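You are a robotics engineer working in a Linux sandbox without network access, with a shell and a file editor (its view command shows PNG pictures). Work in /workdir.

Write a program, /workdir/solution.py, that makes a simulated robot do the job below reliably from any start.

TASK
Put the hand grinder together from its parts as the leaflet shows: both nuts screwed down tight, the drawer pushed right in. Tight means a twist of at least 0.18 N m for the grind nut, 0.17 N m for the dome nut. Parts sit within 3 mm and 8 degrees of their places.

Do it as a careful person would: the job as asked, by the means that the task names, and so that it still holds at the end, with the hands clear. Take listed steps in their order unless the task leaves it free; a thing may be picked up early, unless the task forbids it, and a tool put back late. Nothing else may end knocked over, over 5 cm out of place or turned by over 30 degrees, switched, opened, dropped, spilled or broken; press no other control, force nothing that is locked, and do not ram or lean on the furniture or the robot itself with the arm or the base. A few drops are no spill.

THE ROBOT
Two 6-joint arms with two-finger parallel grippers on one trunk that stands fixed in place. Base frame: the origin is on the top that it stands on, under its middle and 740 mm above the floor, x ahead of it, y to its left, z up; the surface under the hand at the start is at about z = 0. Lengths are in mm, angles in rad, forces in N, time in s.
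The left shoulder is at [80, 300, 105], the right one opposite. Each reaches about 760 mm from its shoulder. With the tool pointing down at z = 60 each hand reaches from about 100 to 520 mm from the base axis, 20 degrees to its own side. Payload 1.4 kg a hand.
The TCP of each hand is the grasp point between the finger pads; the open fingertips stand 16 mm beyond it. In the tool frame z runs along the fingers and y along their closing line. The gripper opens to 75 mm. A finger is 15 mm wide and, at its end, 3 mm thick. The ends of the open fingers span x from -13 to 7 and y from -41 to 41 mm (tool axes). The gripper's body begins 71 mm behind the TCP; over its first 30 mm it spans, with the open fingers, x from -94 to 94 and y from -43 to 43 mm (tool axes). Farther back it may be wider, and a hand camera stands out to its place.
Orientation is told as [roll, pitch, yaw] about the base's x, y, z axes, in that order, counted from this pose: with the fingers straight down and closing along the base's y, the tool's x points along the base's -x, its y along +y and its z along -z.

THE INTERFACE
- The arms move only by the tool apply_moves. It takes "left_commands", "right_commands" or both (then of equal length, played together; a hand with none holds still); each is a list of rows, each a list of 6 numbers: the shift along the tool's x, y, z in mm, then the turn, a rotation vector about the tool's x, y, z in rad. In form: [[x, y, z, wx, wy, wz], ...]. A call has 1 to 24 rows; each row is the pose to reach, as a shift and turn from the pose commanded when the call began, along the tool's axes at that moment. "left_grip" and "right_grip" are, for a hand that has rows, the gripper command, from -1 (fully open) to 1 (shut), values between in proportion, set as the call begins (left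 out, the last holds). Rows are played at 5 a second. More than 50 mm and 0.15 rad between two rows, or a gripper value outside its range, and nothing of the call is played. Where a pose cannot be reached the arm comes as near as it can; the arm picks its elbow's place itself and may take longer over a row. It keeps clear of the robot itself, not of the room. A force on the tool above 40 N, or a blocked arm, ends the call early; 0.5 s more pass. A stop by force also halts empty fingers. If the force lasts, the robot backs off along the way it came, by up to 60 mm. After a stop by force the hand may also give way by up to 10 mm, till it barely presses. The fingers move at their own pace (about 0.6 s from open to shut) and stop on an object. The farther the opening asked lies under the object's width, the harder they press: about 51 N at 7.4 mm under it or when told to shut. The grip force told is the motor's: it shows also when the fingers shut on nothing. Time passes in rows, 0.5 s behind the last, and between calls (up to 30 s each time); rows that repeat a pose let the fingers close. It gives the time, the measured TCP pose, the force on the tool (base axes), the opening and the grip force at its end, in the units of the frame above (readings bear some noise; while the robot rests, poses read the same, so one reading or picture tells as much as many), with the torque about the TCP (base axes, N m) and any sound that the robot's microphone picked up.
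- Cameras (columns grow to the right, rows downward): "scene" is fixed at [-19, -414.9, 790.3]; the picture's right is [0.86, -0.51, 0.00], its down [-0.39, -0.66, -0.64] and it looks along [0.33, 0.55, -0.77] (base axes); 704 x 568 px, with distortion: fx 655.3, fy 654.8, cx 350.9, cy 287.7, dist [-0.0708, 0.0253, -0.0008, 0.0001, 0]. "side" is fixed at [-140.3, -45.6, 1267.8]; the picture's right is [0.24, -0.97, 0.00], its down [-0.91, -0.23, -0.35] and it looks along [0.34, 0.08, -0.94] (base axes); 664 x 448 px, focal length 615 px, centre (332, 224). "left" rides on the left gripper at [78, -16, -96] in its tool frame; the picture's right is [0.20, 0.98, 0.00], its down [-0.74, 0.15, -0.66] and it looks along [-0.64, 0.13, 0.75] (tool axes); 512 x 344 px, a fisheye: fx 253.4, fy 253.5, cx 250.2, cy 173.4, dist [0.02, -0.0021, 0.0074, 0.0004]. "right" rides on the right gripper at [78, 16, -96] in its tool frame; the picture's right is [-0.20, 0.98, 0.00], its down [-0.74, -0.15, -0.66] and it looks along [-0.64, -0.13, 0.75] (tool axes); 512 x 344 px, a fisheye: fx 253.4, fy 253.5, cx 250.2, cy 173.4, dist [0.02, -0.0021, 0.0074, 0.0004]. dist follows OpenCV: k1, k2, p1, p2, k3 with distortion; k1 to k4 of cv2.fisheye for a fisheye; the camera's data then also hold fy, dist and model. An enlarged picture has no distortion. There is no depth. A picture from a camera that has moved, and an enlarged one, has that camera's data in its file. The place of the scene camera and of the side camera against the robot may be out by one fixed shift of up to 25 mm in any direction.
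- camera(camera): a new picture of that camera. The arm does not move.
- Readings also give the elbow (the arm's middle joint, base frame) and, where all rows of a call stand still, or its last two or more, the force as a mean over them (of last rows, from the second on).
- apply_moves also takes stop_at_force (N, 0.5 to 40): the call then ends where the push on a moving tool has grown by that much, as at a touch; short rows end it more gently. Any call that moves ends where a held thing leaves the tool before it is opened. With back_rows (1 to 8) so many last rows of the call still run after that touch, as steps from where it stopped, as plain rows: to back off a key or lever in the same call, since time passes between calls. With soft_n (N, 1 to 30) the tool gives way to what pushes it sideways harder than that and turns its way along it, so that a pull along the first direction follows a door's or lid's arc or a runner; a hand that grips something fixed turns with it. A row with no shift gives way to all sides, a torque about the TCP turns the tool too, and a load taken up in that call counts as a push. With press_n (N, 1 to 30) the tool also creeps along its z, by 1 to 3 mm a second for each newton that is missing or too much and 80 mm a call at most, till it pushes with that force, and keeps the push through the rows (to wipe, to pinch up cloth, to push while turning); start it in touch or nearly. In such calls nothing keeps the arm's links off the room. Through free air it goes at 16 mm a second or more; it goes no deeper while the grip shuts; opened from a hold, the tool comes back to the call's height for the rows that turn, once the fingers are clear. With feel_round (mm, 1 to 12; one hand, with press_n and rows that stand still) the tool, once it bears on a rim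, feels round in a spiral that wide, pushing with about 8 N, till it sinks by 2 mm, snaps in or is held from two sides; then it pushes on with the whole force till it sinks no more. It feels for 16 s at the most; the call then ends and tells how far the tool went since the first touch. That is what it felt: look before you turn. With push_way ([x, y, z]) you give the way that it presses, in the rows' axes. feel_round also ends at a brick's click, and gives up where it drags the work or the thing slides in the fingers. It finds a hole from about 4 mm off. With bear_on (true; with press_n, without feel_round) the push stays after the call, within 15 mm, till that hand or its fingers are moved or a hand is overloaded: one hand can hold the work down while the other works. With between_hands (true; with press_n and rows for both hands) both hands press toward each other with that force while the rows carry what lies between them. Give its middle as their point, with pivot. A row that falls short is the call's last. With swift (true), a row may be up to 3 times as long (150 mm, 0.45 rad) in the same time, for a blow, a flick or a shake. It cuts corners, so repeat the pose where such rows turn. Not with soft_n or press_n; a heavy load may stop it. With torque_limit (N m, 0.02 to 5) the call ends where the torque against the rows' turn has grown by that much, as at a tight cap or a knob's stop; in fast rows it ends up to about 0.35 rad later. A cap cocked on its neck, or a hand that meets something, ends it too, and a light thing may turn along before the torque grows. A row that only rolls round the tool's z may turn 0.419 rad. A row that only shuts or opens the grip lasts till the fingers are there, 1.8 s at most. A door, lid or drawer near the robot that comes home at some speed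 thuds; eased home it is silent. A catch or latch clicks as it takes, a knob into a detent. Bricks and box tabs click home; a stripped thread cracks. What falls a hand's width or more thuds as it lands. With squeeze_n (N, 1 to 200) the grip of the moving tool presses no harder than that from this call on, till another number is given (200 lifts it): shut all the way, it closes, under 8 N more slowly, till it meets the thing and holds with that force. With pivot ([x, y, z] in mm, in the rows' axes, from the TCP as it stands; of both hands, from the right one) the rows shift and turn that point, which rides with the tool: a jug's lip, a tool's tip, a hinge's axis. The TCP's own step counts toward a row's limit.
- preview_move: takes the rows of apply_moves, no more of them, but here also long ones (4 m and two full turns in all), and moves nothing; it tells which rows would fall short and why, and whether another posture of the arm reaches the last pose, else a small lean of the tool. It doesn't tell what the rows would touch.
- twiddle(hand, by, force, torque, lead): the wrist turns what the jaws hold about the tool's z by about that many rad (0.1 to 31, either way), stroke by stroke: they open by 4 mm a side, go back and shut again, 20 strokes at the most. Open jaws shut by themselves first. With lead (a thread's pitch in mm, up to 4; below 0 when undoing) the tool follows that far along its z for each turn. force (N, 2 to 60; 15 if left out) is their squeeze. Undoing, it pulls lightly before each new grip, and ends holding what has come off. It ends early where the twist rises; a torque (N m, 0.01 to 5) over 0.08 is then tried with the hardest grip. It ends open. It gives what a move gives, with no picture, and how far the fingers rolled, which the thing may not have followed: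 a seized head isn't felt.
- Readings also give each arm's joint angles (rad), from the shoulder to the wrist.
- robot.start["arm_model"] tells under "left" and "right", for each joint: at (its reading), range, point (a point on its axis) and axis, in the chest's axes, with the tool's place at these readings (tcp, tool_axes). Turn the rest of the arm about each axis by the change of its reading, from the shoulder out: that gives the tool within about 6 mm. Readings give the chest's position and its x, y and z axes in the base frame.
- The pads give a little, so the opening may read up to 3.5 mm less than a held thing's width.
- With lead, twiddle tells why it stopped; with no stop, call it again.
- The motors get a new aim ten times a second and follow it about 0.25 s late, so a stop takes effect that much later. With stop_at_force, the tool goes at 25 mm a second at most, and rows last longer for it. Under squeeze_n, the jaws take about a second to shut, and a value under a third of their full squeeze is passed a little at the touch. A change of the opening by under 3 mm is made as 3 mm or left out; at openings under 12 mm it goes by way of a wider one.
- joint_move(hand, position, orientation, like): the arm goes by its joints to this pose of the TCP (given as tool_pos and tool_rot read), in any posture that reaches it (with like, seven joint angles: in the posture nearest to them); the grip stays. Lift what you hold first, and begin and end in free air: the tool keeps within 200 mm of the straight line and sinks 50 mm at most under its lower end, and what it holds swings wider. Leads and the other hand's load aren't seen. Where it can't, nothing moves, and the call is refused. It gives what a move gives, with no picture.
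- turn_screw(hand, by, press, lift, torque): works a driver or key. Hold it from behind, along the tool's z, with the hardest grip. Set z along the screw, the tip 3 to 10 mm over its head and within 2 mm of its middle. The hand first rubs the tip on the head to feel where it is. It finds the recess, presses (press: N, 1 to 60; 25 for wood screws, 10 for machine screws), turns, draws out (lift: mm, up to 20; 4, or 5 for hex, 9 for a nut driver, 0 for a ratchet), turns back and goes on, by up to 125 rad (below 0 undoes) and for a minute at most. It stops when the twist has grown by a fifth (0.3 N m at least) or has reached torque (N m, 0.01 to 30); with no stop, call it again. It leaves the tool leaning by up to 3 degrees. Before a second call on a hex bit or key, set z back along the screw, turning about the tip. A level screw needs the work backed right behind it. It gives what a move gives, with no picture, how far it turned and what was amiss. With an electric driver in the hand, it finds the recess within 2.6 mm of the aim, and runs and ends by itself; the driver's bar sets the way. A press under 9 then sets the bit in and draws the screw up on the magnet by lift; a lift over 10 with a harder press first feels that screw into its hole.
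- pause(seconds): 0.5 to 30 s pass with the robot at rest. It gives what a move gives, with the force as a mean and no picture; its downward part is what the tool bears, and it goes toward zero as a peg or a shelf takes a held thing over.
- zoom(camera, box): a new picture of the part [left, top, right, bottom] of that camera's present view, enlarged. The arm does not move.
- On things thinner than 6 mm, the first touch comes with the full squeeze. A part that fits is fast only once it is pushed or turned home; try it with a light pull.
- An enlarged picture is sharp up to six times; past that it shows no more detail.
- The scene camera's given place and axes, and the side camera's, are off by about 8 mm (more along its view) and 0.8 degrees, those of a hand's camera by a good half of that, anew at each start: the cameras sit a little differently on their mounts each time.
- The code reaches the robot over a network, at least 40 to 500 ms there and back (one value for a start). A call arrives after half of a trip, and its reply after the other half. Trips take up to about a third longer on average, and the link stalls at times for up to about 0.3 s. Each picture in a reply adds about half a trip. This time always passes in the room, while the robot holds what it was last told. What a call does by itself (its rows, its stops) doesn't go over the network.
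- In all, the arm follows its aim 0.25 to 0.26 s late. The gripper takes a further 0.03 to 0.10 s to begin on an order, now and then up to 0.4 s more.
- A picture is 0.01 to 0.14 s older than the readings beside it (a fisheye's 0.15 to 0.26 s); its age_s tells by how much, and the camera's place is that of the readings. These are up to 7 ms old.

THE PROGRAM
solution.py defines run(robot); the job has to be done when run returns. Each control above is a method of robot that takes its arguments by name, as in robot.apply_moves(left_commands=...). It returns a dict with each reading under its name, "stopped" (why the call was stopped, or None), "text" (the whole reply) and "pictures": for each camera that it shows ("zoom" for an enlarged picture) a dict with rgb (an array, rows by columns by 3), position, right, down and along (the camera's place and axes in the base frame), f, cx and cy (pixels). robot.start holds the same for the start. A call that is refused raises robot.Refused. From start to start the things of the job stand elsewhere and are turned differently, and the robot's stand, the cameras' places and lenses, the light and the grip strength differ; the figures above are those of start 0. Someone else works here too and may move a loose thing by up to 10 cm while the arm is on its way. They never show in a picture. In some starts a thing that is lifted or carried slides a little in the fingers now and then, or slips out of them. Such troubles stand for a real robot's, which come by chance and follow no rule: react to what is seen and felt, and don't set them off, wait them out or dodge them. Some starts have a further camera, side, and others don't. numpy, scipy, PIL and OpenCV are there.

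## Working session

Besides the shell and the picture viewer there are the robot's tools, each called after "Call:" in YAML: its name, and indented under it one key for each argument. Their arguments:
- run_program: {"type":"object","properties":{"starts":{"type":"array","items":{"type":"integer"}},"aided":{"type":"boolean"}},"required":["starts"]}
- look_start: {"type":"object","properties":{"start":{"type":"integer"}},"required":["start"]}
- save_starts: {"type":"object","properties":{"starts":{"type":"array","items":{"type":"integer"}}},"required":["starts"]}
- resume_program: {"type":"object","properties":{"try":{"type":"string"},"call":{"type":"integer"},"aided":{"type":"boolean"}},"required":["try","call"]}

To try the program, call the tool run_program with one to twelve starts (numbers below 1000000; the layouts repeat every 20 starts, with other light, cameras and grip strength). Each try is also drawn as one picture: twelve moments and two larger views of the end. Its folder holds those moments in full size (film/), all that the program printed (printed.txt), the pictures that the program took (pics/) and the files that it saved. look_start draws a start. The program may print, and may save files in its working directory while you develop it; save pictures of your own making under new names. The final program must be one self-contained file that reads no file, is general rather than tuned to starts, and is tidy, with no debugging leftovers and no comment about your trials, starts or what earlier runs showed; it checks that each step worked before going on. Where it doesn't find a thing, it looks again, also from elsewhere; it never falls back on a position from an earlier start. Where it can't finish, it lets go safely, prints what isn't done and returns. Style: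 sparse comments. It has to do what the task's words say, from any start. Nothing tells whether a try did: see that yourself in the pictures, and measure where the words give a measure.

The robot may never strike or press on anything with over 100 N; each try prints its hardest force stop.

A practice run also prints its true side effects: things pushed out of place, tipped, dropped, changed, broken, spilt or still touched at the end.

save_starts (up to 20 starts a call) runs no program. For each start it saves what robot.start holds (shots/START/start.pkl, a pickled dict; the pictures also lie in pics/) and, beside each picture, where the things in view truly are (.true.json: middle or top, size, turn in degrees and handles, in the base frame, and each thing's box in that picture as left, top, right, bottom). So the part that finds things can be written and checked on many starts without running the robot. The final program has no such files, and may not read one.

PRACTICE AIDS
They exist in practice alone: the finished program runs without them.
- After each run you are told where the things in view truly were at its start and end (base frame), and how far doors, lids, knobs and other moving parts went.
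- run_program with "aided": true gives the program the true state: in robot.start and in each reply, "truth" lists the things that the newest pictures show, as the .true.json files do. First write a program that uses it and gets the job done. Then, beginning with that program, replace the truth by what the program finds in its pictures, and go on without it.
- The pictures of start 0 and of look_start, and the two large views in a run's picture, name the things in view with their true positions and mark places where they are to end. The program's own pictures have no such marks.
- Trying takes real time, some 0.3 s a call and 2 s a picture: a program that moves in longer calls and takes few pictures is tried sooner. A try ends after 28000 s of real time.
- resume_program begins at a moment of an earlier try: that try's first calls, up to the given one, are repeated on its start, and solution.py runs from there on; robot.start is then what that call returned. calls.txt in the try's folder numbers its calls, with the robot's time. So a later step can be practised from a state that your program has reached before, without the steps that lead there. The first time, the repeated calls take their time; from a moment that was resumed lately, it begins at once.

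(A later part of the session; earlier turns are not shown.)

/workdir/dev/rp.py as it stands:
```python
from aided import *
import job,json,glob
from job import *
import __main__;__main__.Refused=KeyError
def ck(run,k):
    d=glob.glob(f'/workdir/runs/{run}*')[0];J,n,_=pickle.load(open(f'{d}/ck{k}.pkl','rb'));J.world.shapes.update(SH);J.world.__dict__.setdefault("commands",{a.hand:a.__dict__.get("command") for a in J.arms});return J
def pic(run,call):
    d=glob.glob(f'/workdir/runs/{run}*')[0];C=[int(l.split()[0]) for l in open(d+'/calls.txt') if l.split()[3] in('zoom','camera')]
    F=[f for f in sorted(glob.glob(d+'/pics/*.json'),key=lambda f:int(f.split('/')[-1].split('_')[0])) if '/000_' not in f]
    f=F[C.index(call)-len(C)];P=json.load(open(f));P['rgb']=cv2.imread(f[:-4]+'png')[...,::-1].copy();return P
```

```bash
cd /workdir; cat src/arms.py src/world.py
```

```text
from world import *

# ---------------------------------------------------------------- moving an arm

LOOKOUTS = np.array([(.45, -.6, 1.7, 1.35, .85, -1.8), (-.63, -.27, 1.66, 1.45, -.2, 1.75),
                     (-.39, -.95, 2.06, 1.43, -.58, 1.64), (-.12, -.56, 1.62, 1.43, .72, -1.84)])
STIFFNESS = np.array([80, 80, 80, 6.7, 6.7, 6.7])  # N m per rad
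SWEEP = np.array([350, 400, 400, 220, 170, 100])  # mm that the hand moves per rad
TIPS = 10


class Arm:
    daring = 0

    def __init__(self, world, hand):
        self.world, self.hand, self.setbacks, self.rng = world, hand, 0, np.random.default_rng(0)
        self.lookouts = LOOKOUTS * [SIDES[hand], 1, 1, 1, SIDES[hand], SIDES[hand]]
        self.take_command()

    @property
    def pose(self):
        return self.world.tool(self.hand)

    @property
    def command(self):
        return self.world.commands[self.hand]

    @property
    def width(self):
        return self.world.widths[self.hand]

    @property
    def load(self):
        return next((name for name in self.world.anchors if self.world.holders[name] == self.hand), None)

    def take_command(self):
        """Rows count from the commanded pose, so make that pose known."""
        self.world.commands[self.hand] = read_tool(self.world.reply, self.hand)
        angles = Rotation.from_matrix((self.command @ DOWN)[:3, :3]).as_euler("xyz")
        with contextlib.suppress(self.world.robot.Refused):
            self.world.note(self.world.robot.joint_move(hand=self.hand, position=self.command[:3, 3].tolist(), orientation=angles.tolist()))

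    def aim(self):
        return self.world.frames(self.hand, solve_joints(self.hand, self.command))[-1]

    def bearing(self, tools, force):
        """The postures to ask for, so that the soft joints reach these poses while the pads exert a force."""
        q = self.world.joints_for(self.hand, tools)
        *frames, tool = link_frames(self.hand, q)
        pads = apply(tool, [PADS])[:, 0]
        levers = [np.cross(frame[:, :3, :3] @ axis, pads - frame[:, :3, 3]) for frame, axis in zip(frames, AXES)]
        return q + (levers @ force).T / 1000 / STIFFNESS

    def play(self, joints, opening=None, **options):
        """Run through postures, one a row. False if that was cut short."""
        if np.isnan(joints).any():
            raise Trouble(f"the {self.hand} arm cannot reach")
        poses = link_frames(self.hand, np.clip(joints, LOWEST + .005, HIGHEST - .005))[-1]
        if opening is not None:
            options[self.hand + "_grip"] = float(np.clip(1 - opening / 37.5, -1, 1))
        for i in range(0, len(poses), 24):
            options[self.hand + "_commands"] = [step_between(SAME, inv(self.command) @ T).tolist() for T in poses[i:i + 24]]
            reply = self.world.robot.apply_moves(**options)
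            self.world.commands[self.hand] = poses[i:i + 24][-1]
            self.world.note(reply)
            if reply["stopped"] or "out of reach" in reply["text"]:
                say("stopped:", reply["stopped"] or reply["text"].split("out of reach")[1][:200])
            if "commanded pose is now the measured" in reply["text"]:
                if "left the tool" in reply["text"] and self.load:
                    self.world.forget(self.load)
                    raise Trouble(f"a part slipped out of the {self.hand} hand")
                return False
            if reply["stopped"] or "out of reach" in reply["text"]:
                self.take_command()
                self.setbacks += 1
                raise Trouble(f"the {self.hand} arm fell short")
        return True

    def follow(self, joints, pace=40, hold=0, wait=0, swing=.125, **options):
        """Run along a finely sampled path, by pace mm and swing rad a row at most, with still rows before and after."""
        joints = np.vstack([solve_joints(self.hand, self.command), joints])
        T = link_frames(self.hand, joints)[-1]
        turn = np.arccos(np.clip(((T[1:, :3, :3] * T[:-1, :3, :3]).sum((1, 2)) - 1) / 2, -1, 1))
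        rows = np.r_[0, np.cumsum(np.maximum(norm(np.diff(T[:, :3, 3], axis=0)) / pace, turn / swing) + 1e-9)]
        if np.isnan(rows).any():
            raise Trouble(f"the {self.hand} arm cannot reach")
        marks = np.r_[[0] * wait, np.linspace(0, rows[-1], int(rows[-1]) + 2)[1:], [rows[-1]] * hold]
        return self.play(np.array([np.interp(marks, rows, column) for column in joints.T]).T, **options)

    def glide(self, T, pace=15, **options):
        """Go straight to a pose."""
        start = self.aim()
        step = step_between(start, T)
        line = np.array([nudge(start, start[:3, 3], step * t) for t in np.linspace(0, 1, 9)[1:]])
        return self.follow(self.world.joints_for(self.hand, line), pace, **options)

    def move(self, by, **options):
        return self.glide(shift(by) @ self.aim(), **options)

    def grip(self, opening, rows=4, **options):
        return self.follow(solve_joints(self.hand, self.command), hold=rows, opening=opening, **options)

    def settle(self, T, within=(.8, .8, 1), tries=5):
        """Work the tool onto a pose against the joints' friction."""
        for _ in range(tries):
            miss, aim = step_between(self.pose, T), self.aim()
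            if (np.abs(miss[:3]) < within).all() and norm(miss[3:]) < DEG:
                return
            lead = step_between(T, aim) + .7 * miss
            if not self.glide(nudge(T, T[:3, 3], np.clip(lead, -spreads(9, 3), spreads(9, 3))), pace=3, hold=1):
                return

    def gaps(self, q, width, solids=None, touch=(), laden=False):
        """The free space round the arm in each posture. The fingertips may come close to what is in `touch`."""
        world, balls = self.world, hand_balls(self.hand, width)
        balls[:, 3] += .05 * np.clip(8 - balls[:, 2], 0, 100)
        shy = .3 * np.clip(-10 - balls[:, 2], 0, 55)
        frames = world.frames(self.hand, q)
        foot, shoulder, elbow, wrist = (frame[:, :3, 3] for frame in frames[:4])
        points = apply(frames[-1], balls[:-2, :3])
        own = np.min([rod_distance(points, *rod) for rod in ((foot, shoulder), (shoulder, elbow), (elbow, wrist))], 0)
        gaps = (own - balls[:-2, 3] - 56).min(1)
        if laden and self.load:
            outline = apply(inv(self.pose) @ world.pose(self.load), world.shapes[self.load].start)
            outline = outline[np.unique(np.floor(outline / 12), axis=0, return_index=True)[1]]
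            balls = np.vstack([balls, np.c_[outline, np.full(len(outline), 2)]])
        forearm = elbow[:, None] + (wrist - elbow)[:, None] * np.linspace(0, 1, 5)[:, None]
        points, radii = np.hstack([apply(frames[-1], balls[:, :3]), forearm]), np.r_[balls[:, 3], [55] * 5]
        near = np.where(np.arange(len(radii)) < TIPS, 8, 1)
        shy = np.pad(shy, (0, len(radii) - len(shy)))
        gaps = np.minimum(gaps, ((points[..., 2] - radii) * (near if touch else 1)).min(1))
        for name, pieces in (solids or world.solids([self.load])).items():
            for piece in pieces * (name != self.hand):
                close = hull_distance(frames[-1][:, :3, 3], *piece.hull) < (600 if name in (*SIDES, "trunk") else 230)
                height = piece.hull[0][2, 3]
                berth = (name in SIDES) * ((32 if height > 260 else 6) + 4 * min(self.setbacks, 4)) + shy * (piece.touchy and height > 140)
                free = (hull_distance(points[close], *piece.hull) - radii - berth) * (near if name in touch else 1)
                gaps[close] = np.minimum(gaps[close], free.min(1, initial=999))
        return gaps + self.daring

    def way_out(self, q, width, steps):
        """Postures that lead from a tight spot to where there is more room."""
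        path = [q]
        for _ in range(steps):
            moves = np.vstack([0 * q, 14 * unit(self.rng.normal(size=(100, 6))) / SWEEP])
            options = np.clip(path[-1] + moves, LOWEST + .04, HIGHEST - .04)
            path.append(options[np.minimum(self.gaps(options, width, laden=True), 45).argmax()])

    def detour(self, start, goal, width, widening):
        """A clear path in joint space, as short as random tries find it; None if they find none."""
        ends = self.gaps(np.array([start, goal]), width, laden=True)
        detours = [[], [self.lookouts[0]]]
        for _ in range(150):
            rise = self.rng.normal(0, [.2, .3, .25, .25, .2, .3]) * self.rng.uniform(.2, 1.3) - [0, .15, 0, 0, 0, 0]
            detours += [[start + (goal - start) * self.rng.uniform() + rise], [start + rise, goal + rise]]
        paths = [np.array([start, *np.clip(np.reshape(vias, (-1, 6)), LOWEST + .04, HIGHEST - .04), goal]) for vias in detours]
        legs = [norm(np.diff(path, axis=0) * SWEEP) for path in paths]
        for i in np.argsort([leg.sum() + 20 * len(leg) for leg in legs]):
            done = np.r_[0, np.cumsum(legs[i])]
            marks = np.linspace(0, done[-1], int(done[-1] / 12) + 2)
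            q = np.array([np.interp(marks, done, column) for column in paths[i].T]).T
            need = np.minimum(np.minimum(ends[0] - 2 + widening * marks, ends[1] - 2 + widening * marks[::-1]), 22)
            if not np.isnan(solve_joints(self.hand, link_frames(self.hand, q)[-1])).any():
                if all((self.gaps(q[k], width, laden=True) > need[k]).all() for k in (slice(2, None, 5), slice(None))):
                    return q
        return None

    def route(self, goal, width):
        for steps, widening in ((0, .08), (5, .08), (14, .08), (14, .01), (4, .02)):
            out, back = (self.way_out(q, width, steps) for q in (solve_joints(self.hand, self.command), goal))
            between = self.detour(out[-1], back[-1], width, widening)
            if between is not None:
                return np.vstack([out, between, back[::-1]])
        raise Trouble(f"no clear way for the {self.hand} arm")

    def travel(self, goal, opening=None):
        """Go to a pose or a posture round whatever is in the way."""
        q = goal if goal.ndim == 1 else self.world.joints_for(self.hand, goal)
        if joint_room(q) < 0:
            raise Trouble(f"the {self.hand} arm cannot reach")
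        if norm(q - self.world.joints[self.hand]) > .03 or opening is not None:
            path = self.route(q, max(self.width, opening or 0))
            if not self.follow(path, 30 if self.load else 42, hold=1, opening=opening):
                raise Trouble(f"the {self.hand} arm was stopped on its way")

    def park(self, lookout=0):
        self.travel(self.lookouts[lookout], None if self.load or self.width > 72 else 75)

    def withdraw(self):
        """Go a short way straight to where there is most room."""
        ways = np.array([80 * spin(Z, a)[:3, 0] + Z * rise for a in np.arange(12) * np.pi / 6 for rise in (10, 40)])
        line = shift(ways[:, None] * np.linspace(.2, 1, 5)[:, None]) @ self.aim()
        q = self.world.joints_for(self.hand, line.reshape(-1, 4, 4))
        gaps = np.where(joint_room(q) > 0, self.gaps(np.nan_to_num(q), self.width), -999).reshape(-1, 5)
        if gaps[:, 0].max() < 60:
            self.move(ways[gaps.sum(1).argmax()])

    def rise(self):
        """Go straight up till there is room."""
        q = self.world.joints_for(self.hand, shift(Z * np.arange(0, 140, 10)[:, None]) @ self.aim())
        q = q[np.cumprod(joint_room(q) > .02) > 0]
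        if len(q):
            self.move(Z * 10 * np.minimum(self.gaps(q, self.width, laden=True), 20).argmax())
from vision import *

# ---------------------------------------------------------------- what is known

DEG = np.pi / 180
FOUND = .42
LEVEL = np.array([1, 1, 0, 0, 0, 1])


class Trouble(Exception):
    """A step could not be done."""


def spreads(mm, degrees):
    return np.r_[np.broadcast_to(mm, 3), np.broadcast_to(degrees, 3) * DEG]


def twist(step, centre=np.zeros(3)):
    return nudge(SAME, centre, step)


class World:
    """The places of things and the errors of arms and cameras, kept in one Kalman filter."""

    WANDER = spreads(1, .25)
    surprise, log = 0., []  # dev

    def scores(self):  # dev
        text, self.log[:] = "<" + " ".join(self.log[-16:]) + ">", []  # dev
        return text  # dev

    def __init__(self, robot):
        self.robot, self.lenses = robot, robot.start["pictures"]
        self.state, self.doubt, self.slots = np.zeros(0), np.zeros((0, 0)), {}
        self.shapes = {name: Shape(pieces) for name, pieces in PIECES.items()}
        self.anchors, self.holders, self.joints, self.commands, self.widths, self.mounts = {}, {}, {}, {}, {}, {}
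        for name, picture in self.lenses.items():
            self.mounts[name] = camera_pose(picture)
        for hand in SIDES:
            self.mounts[hand] = inv(read_tool(robot.start, hand)) @ self.mounts[hand]
        self.reset_errors()
        self.note(robot.start)

    def reset_errors(self, *cameras):
        for name in cameras or self.lenses:
            self.reset((name, "camera"), spreads(3, .5) if name in SIDES else spreads(18, .7))
            if name in SIDES:
                self.reset((name, "joints"), np.array([1, 1, 1.2, 2.8, 1.6, 1.6]) * DEG)
                self.reset((name, "base"), spreads([9, 6, 6], [.5, 1, .1]))
                self.reset((name, "tool"), spreads(2, .3))
                self.reset((name, "wander"), self.WANDER)

    def reset(self, key, spread):
        if key not in self.slots:
            self.slots[key] = np.arange(6) + len(self.state)
            self.state, self.doubt = np.pad(self.state, (0, 6)), np.pad(self.doubt, (0, 6))
        i = self.slots[key]
        self.state[i] = self.doubt[i] = self.doubt[:, i] = 0
        self.doubt[i, i] = spread**2

    def loosen(self, key, spread):
        self.doubt[self.slots[key], self.slots[key]] += spread**2

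    def loosen_along(self, key, step):
        self.doubt[np.ix_(self.slots[key], self.slots[key])] += np.outer(step, step)

    def let_swivel(self, name, degrees):
        """Allow for a held thing having turned about the pads."""
        lever = self.middle(name) - apply(self.tool(self.holders[name]), PADS)
        for axis in X, Y, Z:
            self.loosen_along(name, np.r_[np.cross(axis, lever), axis] * degrees * DEG)

    def value(self, key):
        return self.state[self.slots[key]]

    def put(self, name, T, spread, holder=None):
        self.anchors[name], self.holders[name] = inv(self.carrier(holder)) @ T, holder
        self.reset(name, spread)

    def forget(self, name):
        self.anchors.pop(name, None)

    def note(self, reply):
        """Take in the readings. A stop of either hand makes the measured poses of both the commanded ones."""
        self.reply = reply
        for hand in SIDES:
            if reply.get("stopped"):
                self.commands[hand] = read_tool(reply, hand)
            self.widths[hand] = reply[hand + "_width"]
            self.note_tool(hand, read_tool(reply, hand))

    def note_tool(self, hand, reading):
        """A hand's unexplained error is forgotten as it moves."""
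        q = solve_joints(hand, reading)
        if np.isnan(q).any():
            raise Trouble(f"the {hand} arm is stretched out")
        kept = np.exp(-max(norm(q - self.joints.get(hand, q)) - .004, 0) / .6)
        i = self.slots[hand, "wander"]
        self.state[i] *= kept
        self.doubt[i] *= kept
        self.doubt[:, i] *= kept
        self.loosen((hand, "wander"), self.WANDER * np.sqrt(1 - kept**2))
        self.joints[hand] = q

    def arm_errors(self, hand):
        return twist(self.value((hand, "base")), arm_base(hand)), twist(self.value((hand, "tool")) + self.value((hand, "wander")))

    def frames(self, hand, q):
        base, tool = self.arm_errors(hand)
        frames = [base @ frame for frame in link_frames(hand, q + self.value((hand, "joints")))]
        return frames[:-1] + [frames[-1] @ tool]

    def joints_for(self, hand, T):
        base, tool = self.arm_errors(hand)
        return solve_joints(hand, inv(base) @ T @ inv(tool)) - self.value((hand, "joints"))

    def tool(self, hand):
        return self.frames(hand, self.joints[hand])[-1]

    def camera(self, name):
        T = self.mounts[name] @ twist(self.value((name, "camera")))
        return self.tool(name) @ T if name in SIDES else T

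    def carrier(self, holder):
        return self.tool(holder) if holder in SIDES else self.pose(holder) if holder else SAME

    def pose(self, name):
        T = self.carrier(self.holders[name]) @ self.anchors[name]
        return nudge(T, apply(T, self.shapes[name].middle), self.value(name))

    def middle(self, name):
        return apply(self.pose(name), self.shapes[name].middle)

    def pieces(self, name, T):
        return [piece.moved(T) for piece in self.shapes[name].pieces]

    def solids(self, without=()):
        """All that stands about, by name, as pieces in the base frame."""
        found = {hand: arm_pieces(hand, self.frames(hand, self.joints[hand]), self.widths[hand]) for hand in SIDES}
        found.update({name: self.pieces(name, self.pose(name)) for name in self.anchors}, trunk=[TRUNK])
        return {name: pieces for name, pieces in found.items() if name not in without}

    def screen(self, camera, without=()):
        """A test of which points the camera cannot see."""
        solids = self.solids({"board", *without})
        if camera in solids:
            solids[camera].pop()
        if "fingers" in without:
            del solids[self.holders["fingers"]][:2]
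        pieces = sum(solids.values(), [])
        return lambda points, eye: screened(pieces, points, eye)

    def picture(self, camera, target=None, reach=None):
        """A new picture, enlarged on a target if one is given; None if that is out of view."""
        if target is None:
            picture = self.robot.camera(camera=camera)["pictures"][camera]
        else:
            lens, c = self.lenses[camera], apply(inv(self.camera(camera)), target)
            size, uv = np.array(lens["rgb"].shape[1::-1]), to_pixels(lens, c)
            half = max(lens["f"] * np.arctan(1.15 * reach / norm(c)), size[1] / 10)
            box = np.clip([uv - half, uv + half], 0, size).astype(int)
            if c[2] < 0 or (box[1] - box[0]).min() < half:
                return None
            picture = self.robot.zoom(camera=camera, box=box.ravel().tolist())["pictures"]["zoom"]
        if camera in SIDES:
            self.note_tool(camera, camera_pose(picture) @ inv(self.mounts[camera]))
        return picture

    def sensitivity(self, viewer, name):
        """How a thing seems to move, from a camera or another thing, with each entry of the state."""
        frame = self.camera if viewer in self.mounts else self.pose
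        T, middle, placed = self.pose(name), self.shapes[name].middle, frame(viewer)
        J = np.zeros((6, len(self.state)))
        for key, slot in self.slots.items():
            if key in (name, viewer, self.holders[name]) or key[0] in (viewer, self.holders[name]):
                for i in slot:
                    self.state[i] += 1e-4
                    J[:, i] = step_between(T, placed @ inv(frame(viewer)) @ self.pose(name), middle) / 1e-4
                    self.state[i] -= 1e-4
        return J

    def leeway(self, viewer, name):
        J = self.sensitivity(viewer, name)
        return J @ self.doubt @ J.T

    def uncertainty(self, name, viewer):
        return np.sqrt(np.linalg.eigvalsh(self.leeway(viewer, name)[:3, :3])[-1])

    def absorb(self, J, news, noise):
        gain = self.doubt @ J.T @ np.linalg.inv(J @ self.doubt @ J.T + noise)
        self.state += gain @ news
        self.doubt -= gain @ J @ self.doubt
        self.doubt = (self.doubt + self.doubt.T) / 2

    def update(self, camera, name, T, information, focus, breadth, whole, plain):
        """Take in that a camera saw a thing, or a part of it, at T. False if that is not to be believed."""
        J, shape = self.sensitivity(camera, name), self.shapes[name]
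        sight = focus - self.camera(camera)[:3, 3]
        noise = np.diag(spreads(.1 + norm(sight) / 2000, .1 + 12 / shape.radius) ** 2)
        noise[:3, :3] += np.outer(sight, sight) * (.004 + .15 / breadth) ** 2
        noise += np.linalg.inv(information + np.diag(spreads(100, 300) ** -2))
        news = step_between(self.pose(name), T, shape.middle)

        def surprise():
            return news @ np.linalg.solve(J @ self.doubt @ J.T + noise, news)

        self.surprise = surprise()  # dev
        self.log[-1] += "!%d" % self.surprise * bool(self.surprise > 15)  # dev
        if surprise() > 30:
            near = camera in SIDES and self.holders[name] in (None, "body", camera)
            if name in PARTS and whole and (near or (plain and self.holders[name] in SIDES)):
                self.loosen(name, np.abs(news) * (LEVEL if name == "body" else 1))
            elif name in ("body", "board"):
                self.loosen((camera, "wander" if camera in SIDES else "camera"), spreads(norm(news[:3]) / 2, .3))
        if surprise() > 40:
            say("rejected", camera, name, news, self.surprise)
            return False
        self.absorb(J, news, noise)
        return True

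    def beyond_board(self, points):
        return (np.abs(apply(inv(self.pose("board")), points)[..., :2]) - BOARD[:2]).max(-1)

    def drop(self, name, T, margin=-2):
        """How far a thing at T is above the board or the table."""
        points = apply(T, self.shapes[name].start)
        return (points[:, 2] - BOARD[2] * (self.beyond_board(points) < margin)).min()

    def laid(self, name, T):
        return shift(-Z * self.drop(name, T)) @ T

    def rest(self, name):
        """Take in that a thing lies on something, and lies flat, as far as it seems to."""
        T, slot = self.pose(name), self.slots[name]
        turn = np.cross(T[:3, 2], Z * np.sign(T[2, 2]))
        flat = norm(turn) < min(7 * DEG, 3.5 / self.shapes[name].radius + 2 * DEG)
        level = nudge(T, self.middle(name), np.r_[0, 0, 0, turn * flat])
        near, far = sorted((self.drop(name, level, margin) for margin in (-8, 5)), key=abs)
        slack = 3 * np.sqrt(self.doubt[slot[2], slot[2]]) + 1
        rows = np.flatnonzero([0, 0, abs(near) < slack and (abs(far - near) < 1 or abs(far) > slack), flat, flat])
        noise = np.diag(spreads(.4 if flat else 1.5, .2)[rows] ** 2)
        self.absorb(np.eye(len(self.state))[slot[rows]], np.r_[0, 0, -near, turn][rows], noise)

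    def measure(self, camera, picture, name, focus=None, reach=None, least=FOUND):
        """Fit a thing near where it is expected and take the result in. Gives the fit's score."""
        if picture is None:
            return 0.
        shape, prior, leeway = self.shapes[name], self.pose(name), self.leeway(camera, name)
        placed, screen = self.camera(camera), self.screen(camera, [name])
        span = 3 * np.sqrt(np.linalg.eigvalsh(leeway[:3, :3])[-1]) + 2
        doubt = 3 * leeway + np.diag(spreads(1, 1) ** 2)
        focus, reach, whole = apply(prior, shape.middle) if focus is None else focus, reach or shape.radius, focus is None
        view = View(picture, placed, focus, reach + span, 160, screen)
        vague = min(reach, shape.radius) * np.sqrt(np.trace(leeway[3:, 3:])) * view.scale > 1.5
        effort = 4 if name == "board" else 1  # the leaflet's foot is easily taken for the board's edge
        steps = [np.zeros(6), *np.random.default_rng(0).multivariate_normal(np.zeros(6), 2 * leeway, 30 * effort * vague)]
        guesses = sorted((view.match(shape, nudge(prior, self.middle(name), step), span) for step in steps), key=first)
        rough = sorted((view.fit(shape, T, prior, doubt, (3, 1.5)) for _, T in guesses[-4 * effort:]), key=first)
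        size = int(np.clip(2.2 * reach * picture["f"] / norm(focus - placed[:3, 3]), 120, 240 + 2 * reach))
        view = View(picture, placed, apply(rough[-1][1] @ inv(prior), focus), 1.1 * reach + 1, min(size, 440), screen)

        def merit(fit):
            stray = step_between(prior, fit[1], shape.middle)
            return fit[0] - .005 * min(stray @ np.linalg.solve(leeway + np.diag(spreads(.5, .2) ** 2), stray), 30)

        score, T, information = max((view.fit(shape, T, prior, doubt) for _, T, _ in rough[-effort**2:]), key=merit)
        trace(camera, name, view, shape, T, score)
        self.log.append(name[0] + "%02d" % (100 * score))  # dev
        if score < least:
            return score
        breadth = np.sqrt(2 * np.linalg.eigvalsh(np.cov(view.samples(shape, T)[1].T))[0] + 1) / view.scale
        return score * self.update(camera, name, T, information, focus, breadth, whole, score > .66 and shape.radius > 40)

    def look(self, camera, name, least=FOUND):
        """Measure a thing in a picture of its own."""
        picture = self.picture(camera, self.middle(name), self.shapes[name].radius + 3 * self.uncertainty(name, camera) + 3)
        return self.measure(camera, picture, name, least=least)

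    def measure_fingers(self, camera, picture, hand):
        """Tie a camera to the fingers that its picture shows."""
        self.shapes["fingers"] = shape = Shape(finger_pieces(self.widths[hand], FINGER[1:]))
        shape.span[shape.start[:, 2] < -46] = 0
        self.put("fingers", self.tool(hand), spreads(.1, .05) if camera == hand else spreads(.5, 1), hand)
        score = self.measure(camera, picture, "fingers")
        self.forget("fingers")
        return score
```

```bash
cd /workdir; sed -n 1,60p src/planner.py; ls runs | tail -14; ls runs/058_start126 | head; grep -n "" runs/058_start126/calls.txt | sed -n 218,290p | cut -c1-150
```

```text
from survey import *

# ---------------------------------------------------------------- choosing grips

# Where a part is gripped, and its seat in the body. The rest are distances out from that seat along its way:
# where it is let go, where it first has to be in line, and where it is clear of the body.
Fit = collections.namedtuple("Fit", "width contacts seat way release mouth clear")
FITS = {
    "cone burr": Fit(29, [(0, 0, 7), (0, 0, 11)], Z * 64.5, Z, 9, 101.5, 118),
    "ring burr": Fit(44, [(0, 0, 15), (0, 0, 19)], Z * 64, Z, 2.5, 14, 118),
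    "hopper": Fit(20, [(0, 0, 45.5)], Z * 72, Z, 1, 63.5, 110),
    "grind nut": Fit(30, [(0, 0, 7), (0, 0, 10)], Z * 124, Z, 7.5, 42, 58),
    "lock ring": Fit(20, [(0, 0, 7), (0, 0, 10)], Z * 134, Z, 1.5, 32, 48),
    "crank": Fit(22.8, [(0, 0, 9.8)], Z * 144, Z, .3, 22, 38),
    "dome nut": Fit(24, [(0, 0, 7.5), (0, 0, 11)], Z * 156, Z, 7, 10, 26),
    "drawer": Fit(58.2, [(0, 33, 25), (0, 48, 25)], np.array([0, -52, 14]), -Y, 47, 88.4, 108),
}
AFTER_CRANK = ("dome nut", "drawer")
SPARE = 16
HOVER = 45 * Z
REGRASP = 2.5
KNOB = np.array([0, -23.6, 21.5])
Grips = collections.namedtuple("Grips", "poses kinds widths costs taken", defaults=[False])


def pinch(point, yaw, tilt, depth=3):
    """The tool with its pads on a point, depth mm back from the fingertips."""
    return shift(point) @ pointing(yaw, tilt) @ shift((-2, 0, depth - 16))


def grips_on(name, skew=0, turn=0):
    """All grips on a part, in its own frame. Those of one kind differ only by the part's symmetry."""
    fit, rows = FITS[name], []
    yaws = {"crank": circle(4), "drawer": circle(2) + np.pi / 2}.get(name, circle(24)) + turn
    tilts = np.arange(-40, 61, 10) if name in ("hopper", "drawer") else np.arange(-180, 180, 10)
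    for (second, point), depth, tilt in itertools.product(enumerate(fit.contacts), (3, 6), tilts * DEG):
        shallow = (depth < 6) * (1.7 if second and name in TINTS else .4)
        cost = .5 * min(abs(tilt - .65), 1) + .8 * second + shallow + 2 * abs(skew)
        rows.append((shift(point) @ spin(Z, yaws) @ spin(X, skew) @ pinch(0 * Z, 0, tilt, depth), fit.width, cost))
    if name in TINTS:
        height = np.ptp(PIECES[name][0].grid[..., 2])
        rows.append((shift(Z * height / 2) @ spin(Z, yaws) @ spin(X, np.pi / 2) @ DOWN @ shift(-8 * Z), height, 1))
    poses, widths, costs = zip(*rows)
    kinds = np.arange(len(rows) * len(yaws)) // (len(yaws) if name in TINTS else 1)
    grips = Grips(np.vstack(poses), kinds, np.repeat(widths, len(yaws)), np.repeat(costs, len(yaws)))
    if name == "drawer":
        # the fingers have to close past its front, which is wider than its box
        edges = [(np.interp(z, FINGER[:, 4], x), 0, z) for x in FINGER.T[:2] for z in range(-59, 17, 3)]
        grips.costs[hull_distance(apply(grips.poses, edges), *DRAWER_FRONT.hull).min(1) < 4] = np.inf
    return grips


class Planner:
    def __init__(self, world, arms):
        self.world, self.arms, self.failures = world, arms, []

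    def strain(self, arm, tools, way, widths, solids):
        """How awkward it is to bring the tool to each pose from out along a way; inf where it cannot be done."""
        q = self.world.joints_for(arm.hand, shift(way * np.array([[0], [.3], [1]]))[:, None] @ tools)
        room = joint_room(q).min(0)
057_start124
057_start125
057_start131
058_start122
058_start126
058_start127
058_start128
058_start130
058_start132
058_start133
058_start134
058_start136
058_start143
058_start145
calls.txt
ck0.pkl
ck1.pkl
ck2.pkl
ck3.pkl
ck4.pkl
ck5.pkl
film
film.png
log.txt
218:218 345.9 s zoom
219:219 353.3 s apply_moves
220:220 358.4 s apply_moves
221:221 358.5 s zoom
222:222 359.5 s apply_moves
223:223 361.3 s apply_moves
224:224 361.4 s zoom
225:225 365.4 s apply_moves
226:226 366.4 s apply_moves
227:227 368.6 s apply_moves
228:228 373.8 s apply_moves
229:229 379.4 s apply_moves
230:230 381.7 s apply_moves
231:231 387.3 s apply_moves
232:232 392.9 s apply_moves
233:233 395.3 s apply_moves
234:234 400.9 s apply_moves
235:235 406.1 s apply_moves
236:236 408.4 s apply_moves
237:237 414.4 s apply_moves
238:238 420.6 s apply_moves
239:239 422.8 s apply_moves
240:240 429.2 s apply_moves
241:241 435.1 s apply_moves
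242:242 437.5 s apply_moves
243:243 443.1 s apply_moves
244:244 443.2 s zoom
245:245 448.9 s apply_moves
246:246 451.2 s apply_moves
247:247 456.8 s apply_moves
248:248 462.6 s apply_moves
249:249 465.0 s apply_moves
250:250 471.0 s apply_moves
251:251 477.1 s apply_moves
252:252 479.5 s apply_moves
253:253 482.9 s apply_moves
254:254 484.5 s apply_moves
255:255 484.6 s zoom
256:256 484.9 s zoom
257:257 485.2 s zoom
258:258 485.5 s zoom
259:259 488.5 s apply_moves
260:260 488.7 s zoom
261:261 489.7 s apply_moves
262:262 491.5 s apply_moves
263:263 491.6 s zoom
264:264 495.5 s apply_moves
265:265 498.0 s apply_moves
266:266 501.4 s apply_moves
267:267 503.0 s apply_moves
268:268 503.1 s zoom
269:269 503.4 s zoom
270:270 503.7 s zoom
271:271 504.0 s zoom
272:272 507.1 s apply_moves
273:273 507.2 s zoom
274:274 508.2 s apply_moves
275:275 510.0 s apply_moves
276:276 510.1 s zoom
277:277 514.1 s apply_moves
278:278 516.5 s apply_moves
279:279 522.1 s apply_moves
280:280 527.8 s apply_moves
281:281 528.8 s apply_moves
282:282 531.0 s apply_moves
283:283 534.5 s apply_moves
284:284 536.1 s apply_moves
285:285 536.2 s zoom
286:286 536.5 s zoom
287:287 536.8 s zoom
288:288 537.0 s zoom
289:289 539.6 s apply_moves
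290:290 539.7 s zoom
```

```bash
cd /workdir; dev/lg 058_start136 6 | cut -c1-200 | head -70; cat dev/sh.py | head -30
```

```text
#### step 6 fit ('lock ring',) call 234 cpu 108
grip lock ring left 1.51 0.64 1.51 phi 30.0 tilt 30.0 20.0
inspect lock ring 0.88 0.88 True 1.53
low look <l88 l83> [-1.04 -0.36 -0.01 0. 0. -0.06]
at grip [0.48 -0.75 -0.66 -0. -0. -0.]
width 18.5
in hand left <l79> [2.43 -0.11 13.97] 0.31
body right <b71>
body right <b72>
sight right <f81 b68 l74> [1.14 0.32 49.71] 1.46
sight left <b64 l79> [1.57 -0.59 50.51] 0.51
sight right <f80 b72 l71> [0.21 0.2 35.71] 0.7
sight left <b73 l80> [-0.16 0.17 35.08] 0.46
peck [0. 0.] 23 [25.85 0.57 0.01 0.]
lowered [2. 0.62 0.01 0.]
seat lock ring ['ri', 'le', 'sc', 'si'] <b65 b67 b61 b76 l58 l76 l69 l00 l59 l76 l69 l00 l76 l69 l58 l00> [-0.28 0.38 0.69 0.] 0.5
Done: the lock ring fitted
#### step 7 make_room () call 264 cpu 116
Done: room made for the crank
#### step 8 fit ('crank',) call 264 cpu 117
grip crank right 5.53 1.11 inf phi 40.0 tilt 40.04 22.8
inspect crank 0.45 0.32 False 1.82
Trying again: the crank is not where it was
weigh crank side 0.81 [0.97] [246.55 200.96 30.15]
found crank side [246.74 201.26 27.88] 0.12
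grip crank left 1.81 1.12 1.81 phi 30.0 tilt 29.88 22.8
inspect crank 0.88 0.85 True 2.67
low look <c32 f84 b86 f80 b85 b76 b93 c76 c85 c80> [-2.12 1.82 0.1 0.01 -0. -0.]
at grip [-0.43 0.04 0.26 0. -0. 0.]
width 22.0
in hand left <c78> [-2.01 -42.2 6.56] 1.52
body right <b72>
body right <b71>
sight right <f75 b68 c65> [-0.5 -1.7 35.28] 2.15
sight left <b67 c80> [0.98 -2.83 36.32] 0.76
sight scene <f83 b63 c77> [0.94 -2.61 36.18] 0.74
sight side <f00 b81 c70> [0.69 -2.57 35.99] 0.65
sight right <f74 b71 c68> [0.49 0.58 27.85] 0.94
sight left <b74 c81> [0.1 0.5 26.5] 0.66
peck [0. 0.] 13 [14.22 0.68 0.01 0.04]
lowered [-0.56 0.79 0. 0.03]
seat crank ['ri', 'le', 'sc', 'si'] <b63 b70 b51 b79 c65 c78 c67 c70 c78 c68 c70 c65> [0.82 0.77 6.57 1.69] 0.54
Done: the crank fitted
#### step 9 fit ('dome nut',) call 313 cpu 142
grip dome nut left 0.29 0.24 0.29 phi 40.0 tilt 14.01 24.0
inspect dome nut 0.56 0.66 False 7.58
low look <d66 d57> [-0.5 -3.9 -3.52 0.07 0.12 0.02]
at grip [-0.15 -0.07 5.56 0. 0.01 -0.]
width 21.5
in hand left <d58!43> [4.46 -0.45 12.54] 5.29
body right <b69>
body right <b68>
sight right <f83 b64 d62> [-3.86 -1.25 24.82] 1.45
in hand left <b60 d32 d26> [2.06 3.85 11.62] 37.63
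in hand right <d26 d27 d47!19> [1.88 -1.69 19.57] 51.9
sight left <> [-4.07 3.8 19.67] 4.4
sight scene <f84 b53 d44> [-3.95 3.08 20.87] 3.05
rejected side body [-0.35 -1.05 1.92 0.01 -0.05 -0.01] 56.05
sight side <f00 b78!56 d00> [-3.95 3.08 20.87] 3.05
sight right <f87 b67 d30> [2.32 1.44 15.61] 3.29
in hand left <b26 d23 d26> [8.56 0.06 16.1] 8.32
in hand right <d21 d21 d58!21> [26.92 -3.86 21.12] 6.7
sight left <> [10.79 -6.11 -1.09] 5.25
sight scene <f80 b00 d46> [4.15 -2.79 -7.92] 3.28
sight side <f52 b80 d51!16> [-0.61 -0.51 -12.01] 1.25
peck [0. 0.] 7 [4.34 4.25 0.09 0.]
lowered [4.34 4.25 0.09 0.]
seat dome nut ['ri', 'si'] <b62 b30 b00 b79 d53 d64 d51 d60 d64!15 d40> [1.49 4.73 8.82 0.] 3.03
Done: the dome nut fitted
#### step 10 screw ('dome nut', 1.1) call 359 cpu 153
from rp import *
run=sys.argv[1];mont([pic(run,int(c))['rgb'] for c in sys.argv[4:]],'/workdir/pics/m.png',int(sys.argv[2]),float(sys.argv[3]))
```

```bash
cd /workdir; dev/lg 058_start136 10 | cut -c1-200 | head -40; sed -n 313,362p runs/058_start136/calls.txt | tr '\n' ';' | sed 's/ s / /g; s/apply_moves/m/g'
```

```text
#### step 10 screw ('dome nut', 1.1) call 359 cpu 153
arc left 0.7 [0.6 -1.8]
body right <b70>
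height <b75 b00 h85 l72 d46!23> 1.49 -11.36
seat dome nut ['ri', 'le', 'si'] <b65 b62 b41 b74 d51 d51 d00 d51 d54 d00> [-11.71 0.26 5.51 0.] 0.5
seat dome nut ['ri', 'le', 'si'] <b63 b74 b00 b77 d47 d61 d57 d48 d60 d64 d55 d61 d63 d63!20 d54!18 d46!16> [-11.68 0.8 5.3 0.] 0.59
weigh dome nut left -0.27 [] [443.05 401.89 11.87]
weigh dome nut left 0.01 [] [399.29 -118.85 19.42]
weigh dome nut left 0.08 [] [205.44 183.15 23.5]
weigh dome nut left 0.04 [] [252.7 330.31 23.6]
weigh dome nut left -0.13 [] [475.01 405.81 12.71]
weigh dome nut right 0.06 [] [229.82 -338.41 12.7]
weigh dome nut right 0.06 [] [212.23 -158.94 23.11]
weigh dome nut left -0.11 [] [390.12 419.93 11.96]
weigh dome nut right 0.11 [] [353.59 -154.29 25.08]
weigh dome nut left -0.14 [] [286.3 402.25 14.97]
weigh dome nut left 0.03 [] [438.91 12.82 11.16]
weigh dome nut left 0.12 [] [360.36 -13.55 22.83]
weigh dome nut right -0.28 [] [261.96 -399.18 10.95]
weigh dome nut scene -0.0 [] [555.78 447.01 13.9]
weigh dome nut right -0.03 [] [174.54 315.94 10.95]
weigh dome nut left 0.08 [] [423.9 -130.95 20.4]
weigh dome nut left 0.05 [] [211.49 183.99 23.98]
weigh dome nut left -0.04 [] [179.6 -299.27 11.03]
weigh dome nut right -0.1 [] [241.74 -178.96 16.07]
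weigh dome nut side -0.34 [] [519.57 529.5 10.51]
weigh dome nut right -0.02 [] [440.16 390.56 17.55]
weigh dome nut right -0.29 [] [510.71 445.8 15.05]
weigh dome nut left 0.14 [] [208.86 321.79 23.5]
weigh dome nut left 0.03 [] [418.13 -264.54 6.14]
weigh dome nut side 0.0 [] [381.4 203.38 24.5]
weigh dome nut side -0.01 [] [418.97 284.24 22.38]
weigh dome nut right -0.08 [] [251.57 -367.16 10.84]
weigh dome nut right 0.06 [] [292.77 4.46 20.78]
weigh dome nut left -0.03 [] [307.97 9.82 19.12]
weigh dome nut right 0.15 [] [205.75 -166.88 22.56]
weigh dome nut left -0.14 [] [448.57 411.59 10.69]
weigh dome nut right -0.2 [] [544.68 -217.5 10.93]
weigh dome nut right -0.05 [] [602.39 -160.02 10.5]
weigh dome nut scene 0.01 [] [289.74 -170.11 15.02]
313 660.1 zoom;314 664.5 m;315 669.9 m;316 670.1 zoom;317 672.3 m;318 672.5 zoom;319 674.1 m;320 675.4 m;321 676.6 m;322 677.7 m;323 678.8 m;324 679.9 m;325 683.2 m;326 684.7 m;327 684.9 zoom;328 685.4 zoom;329 690.0 m;330 690.2 zoom;331 690.6 zoom;332 691.5 zoom;333 692.0 zoom;334 692.9 zoom;335 693.5 zoom;336 694.2 zoom;337 697.1 m;338 698.6 m;339 699.9 m;340 701.2 m;341 702.3 m;342 703.4 m;343 703.5 zoom;344 704.4 zoom;345 705.0 zoom;346 705.9 zoom;347 706.4 zoom;348 707.1 zoom;349 709.8 m;350 711.3 m;351 712.6 m;352 714.1 m;353 715.4 m;354 717.3 m;355 718.2 m;356 718.4 zoom;357 718.7 zoom;358 719.1 zoom;359 719.4 zoom;360 721.9 m;361 724.5 m;362 724.6 zoom;
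```

View /workdir/runs/058_start136/film.png

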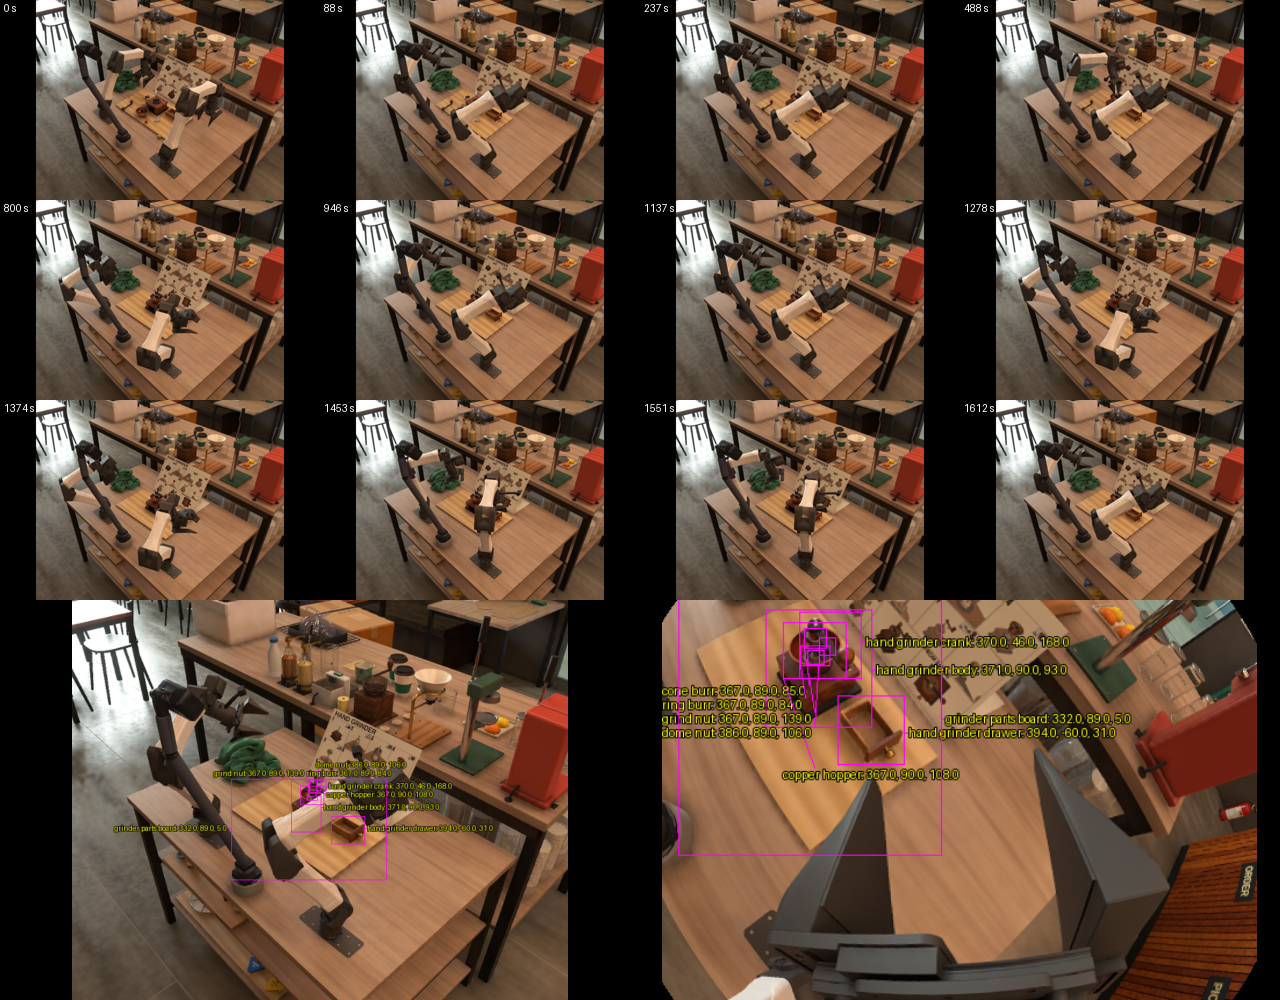

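```bash
cd /workdir/dev; python3 sh.py 058_start136 4 0.62 316 318 327 330 331 332 333 334 343 344 345 346; ls ../runs/058_start136/tr | grep -i dome | head -30; grep -n "dome" ../runs/058_start136/log.txt | head -12 | cut -c1-200
```

```text
16:weigh dome nut left 0.73 [0.84] [ 185.79 -123.38   16.02]
17:found dome nut left [ 185.84 -122.59   17.19] 31.88
164:#### step 9 fit ('dome nut',) call 313 cpu 142
165:grip dome nut left 0.29 0.24 0.29 phi 40.0 tilt 14.01 24.0
166:inspect dome nut 0.56 0.66 False 7.58
188:seat dome nut ['ri', 'si'] <b62 b30 b00 b79 d53 d64 d51 d60 d64!15 d40> [1.49 4.73 8.82 0.  ] 3.03
189:Done: the dome nut fitted
190:#### step 10 screw ('dome nut', 1.1) call 359 cpu 153
194:seat dome nut ['ri', 'le', 'si'] <b65 b62 b41 b74 d51 d51 d00 d51 d54 d00> [-11.71   0.26   5.51   0.  ] 0.5
195:seat dome nut ['ri', 'le', 'si'] <b63 b74 b00 b77 d47 d61 d57 d48 d60 d64 d55 d61 d63 d63!20 d54!18 d46!16> [-11.68   0.8    5.3    0.  ] 0.59
196:weigh dome nut left -0.27 [] [443.05 401.89  11.87]
197:weigh dome nut left 0.01 [] [ 399.29 -118.85   19.42]
```

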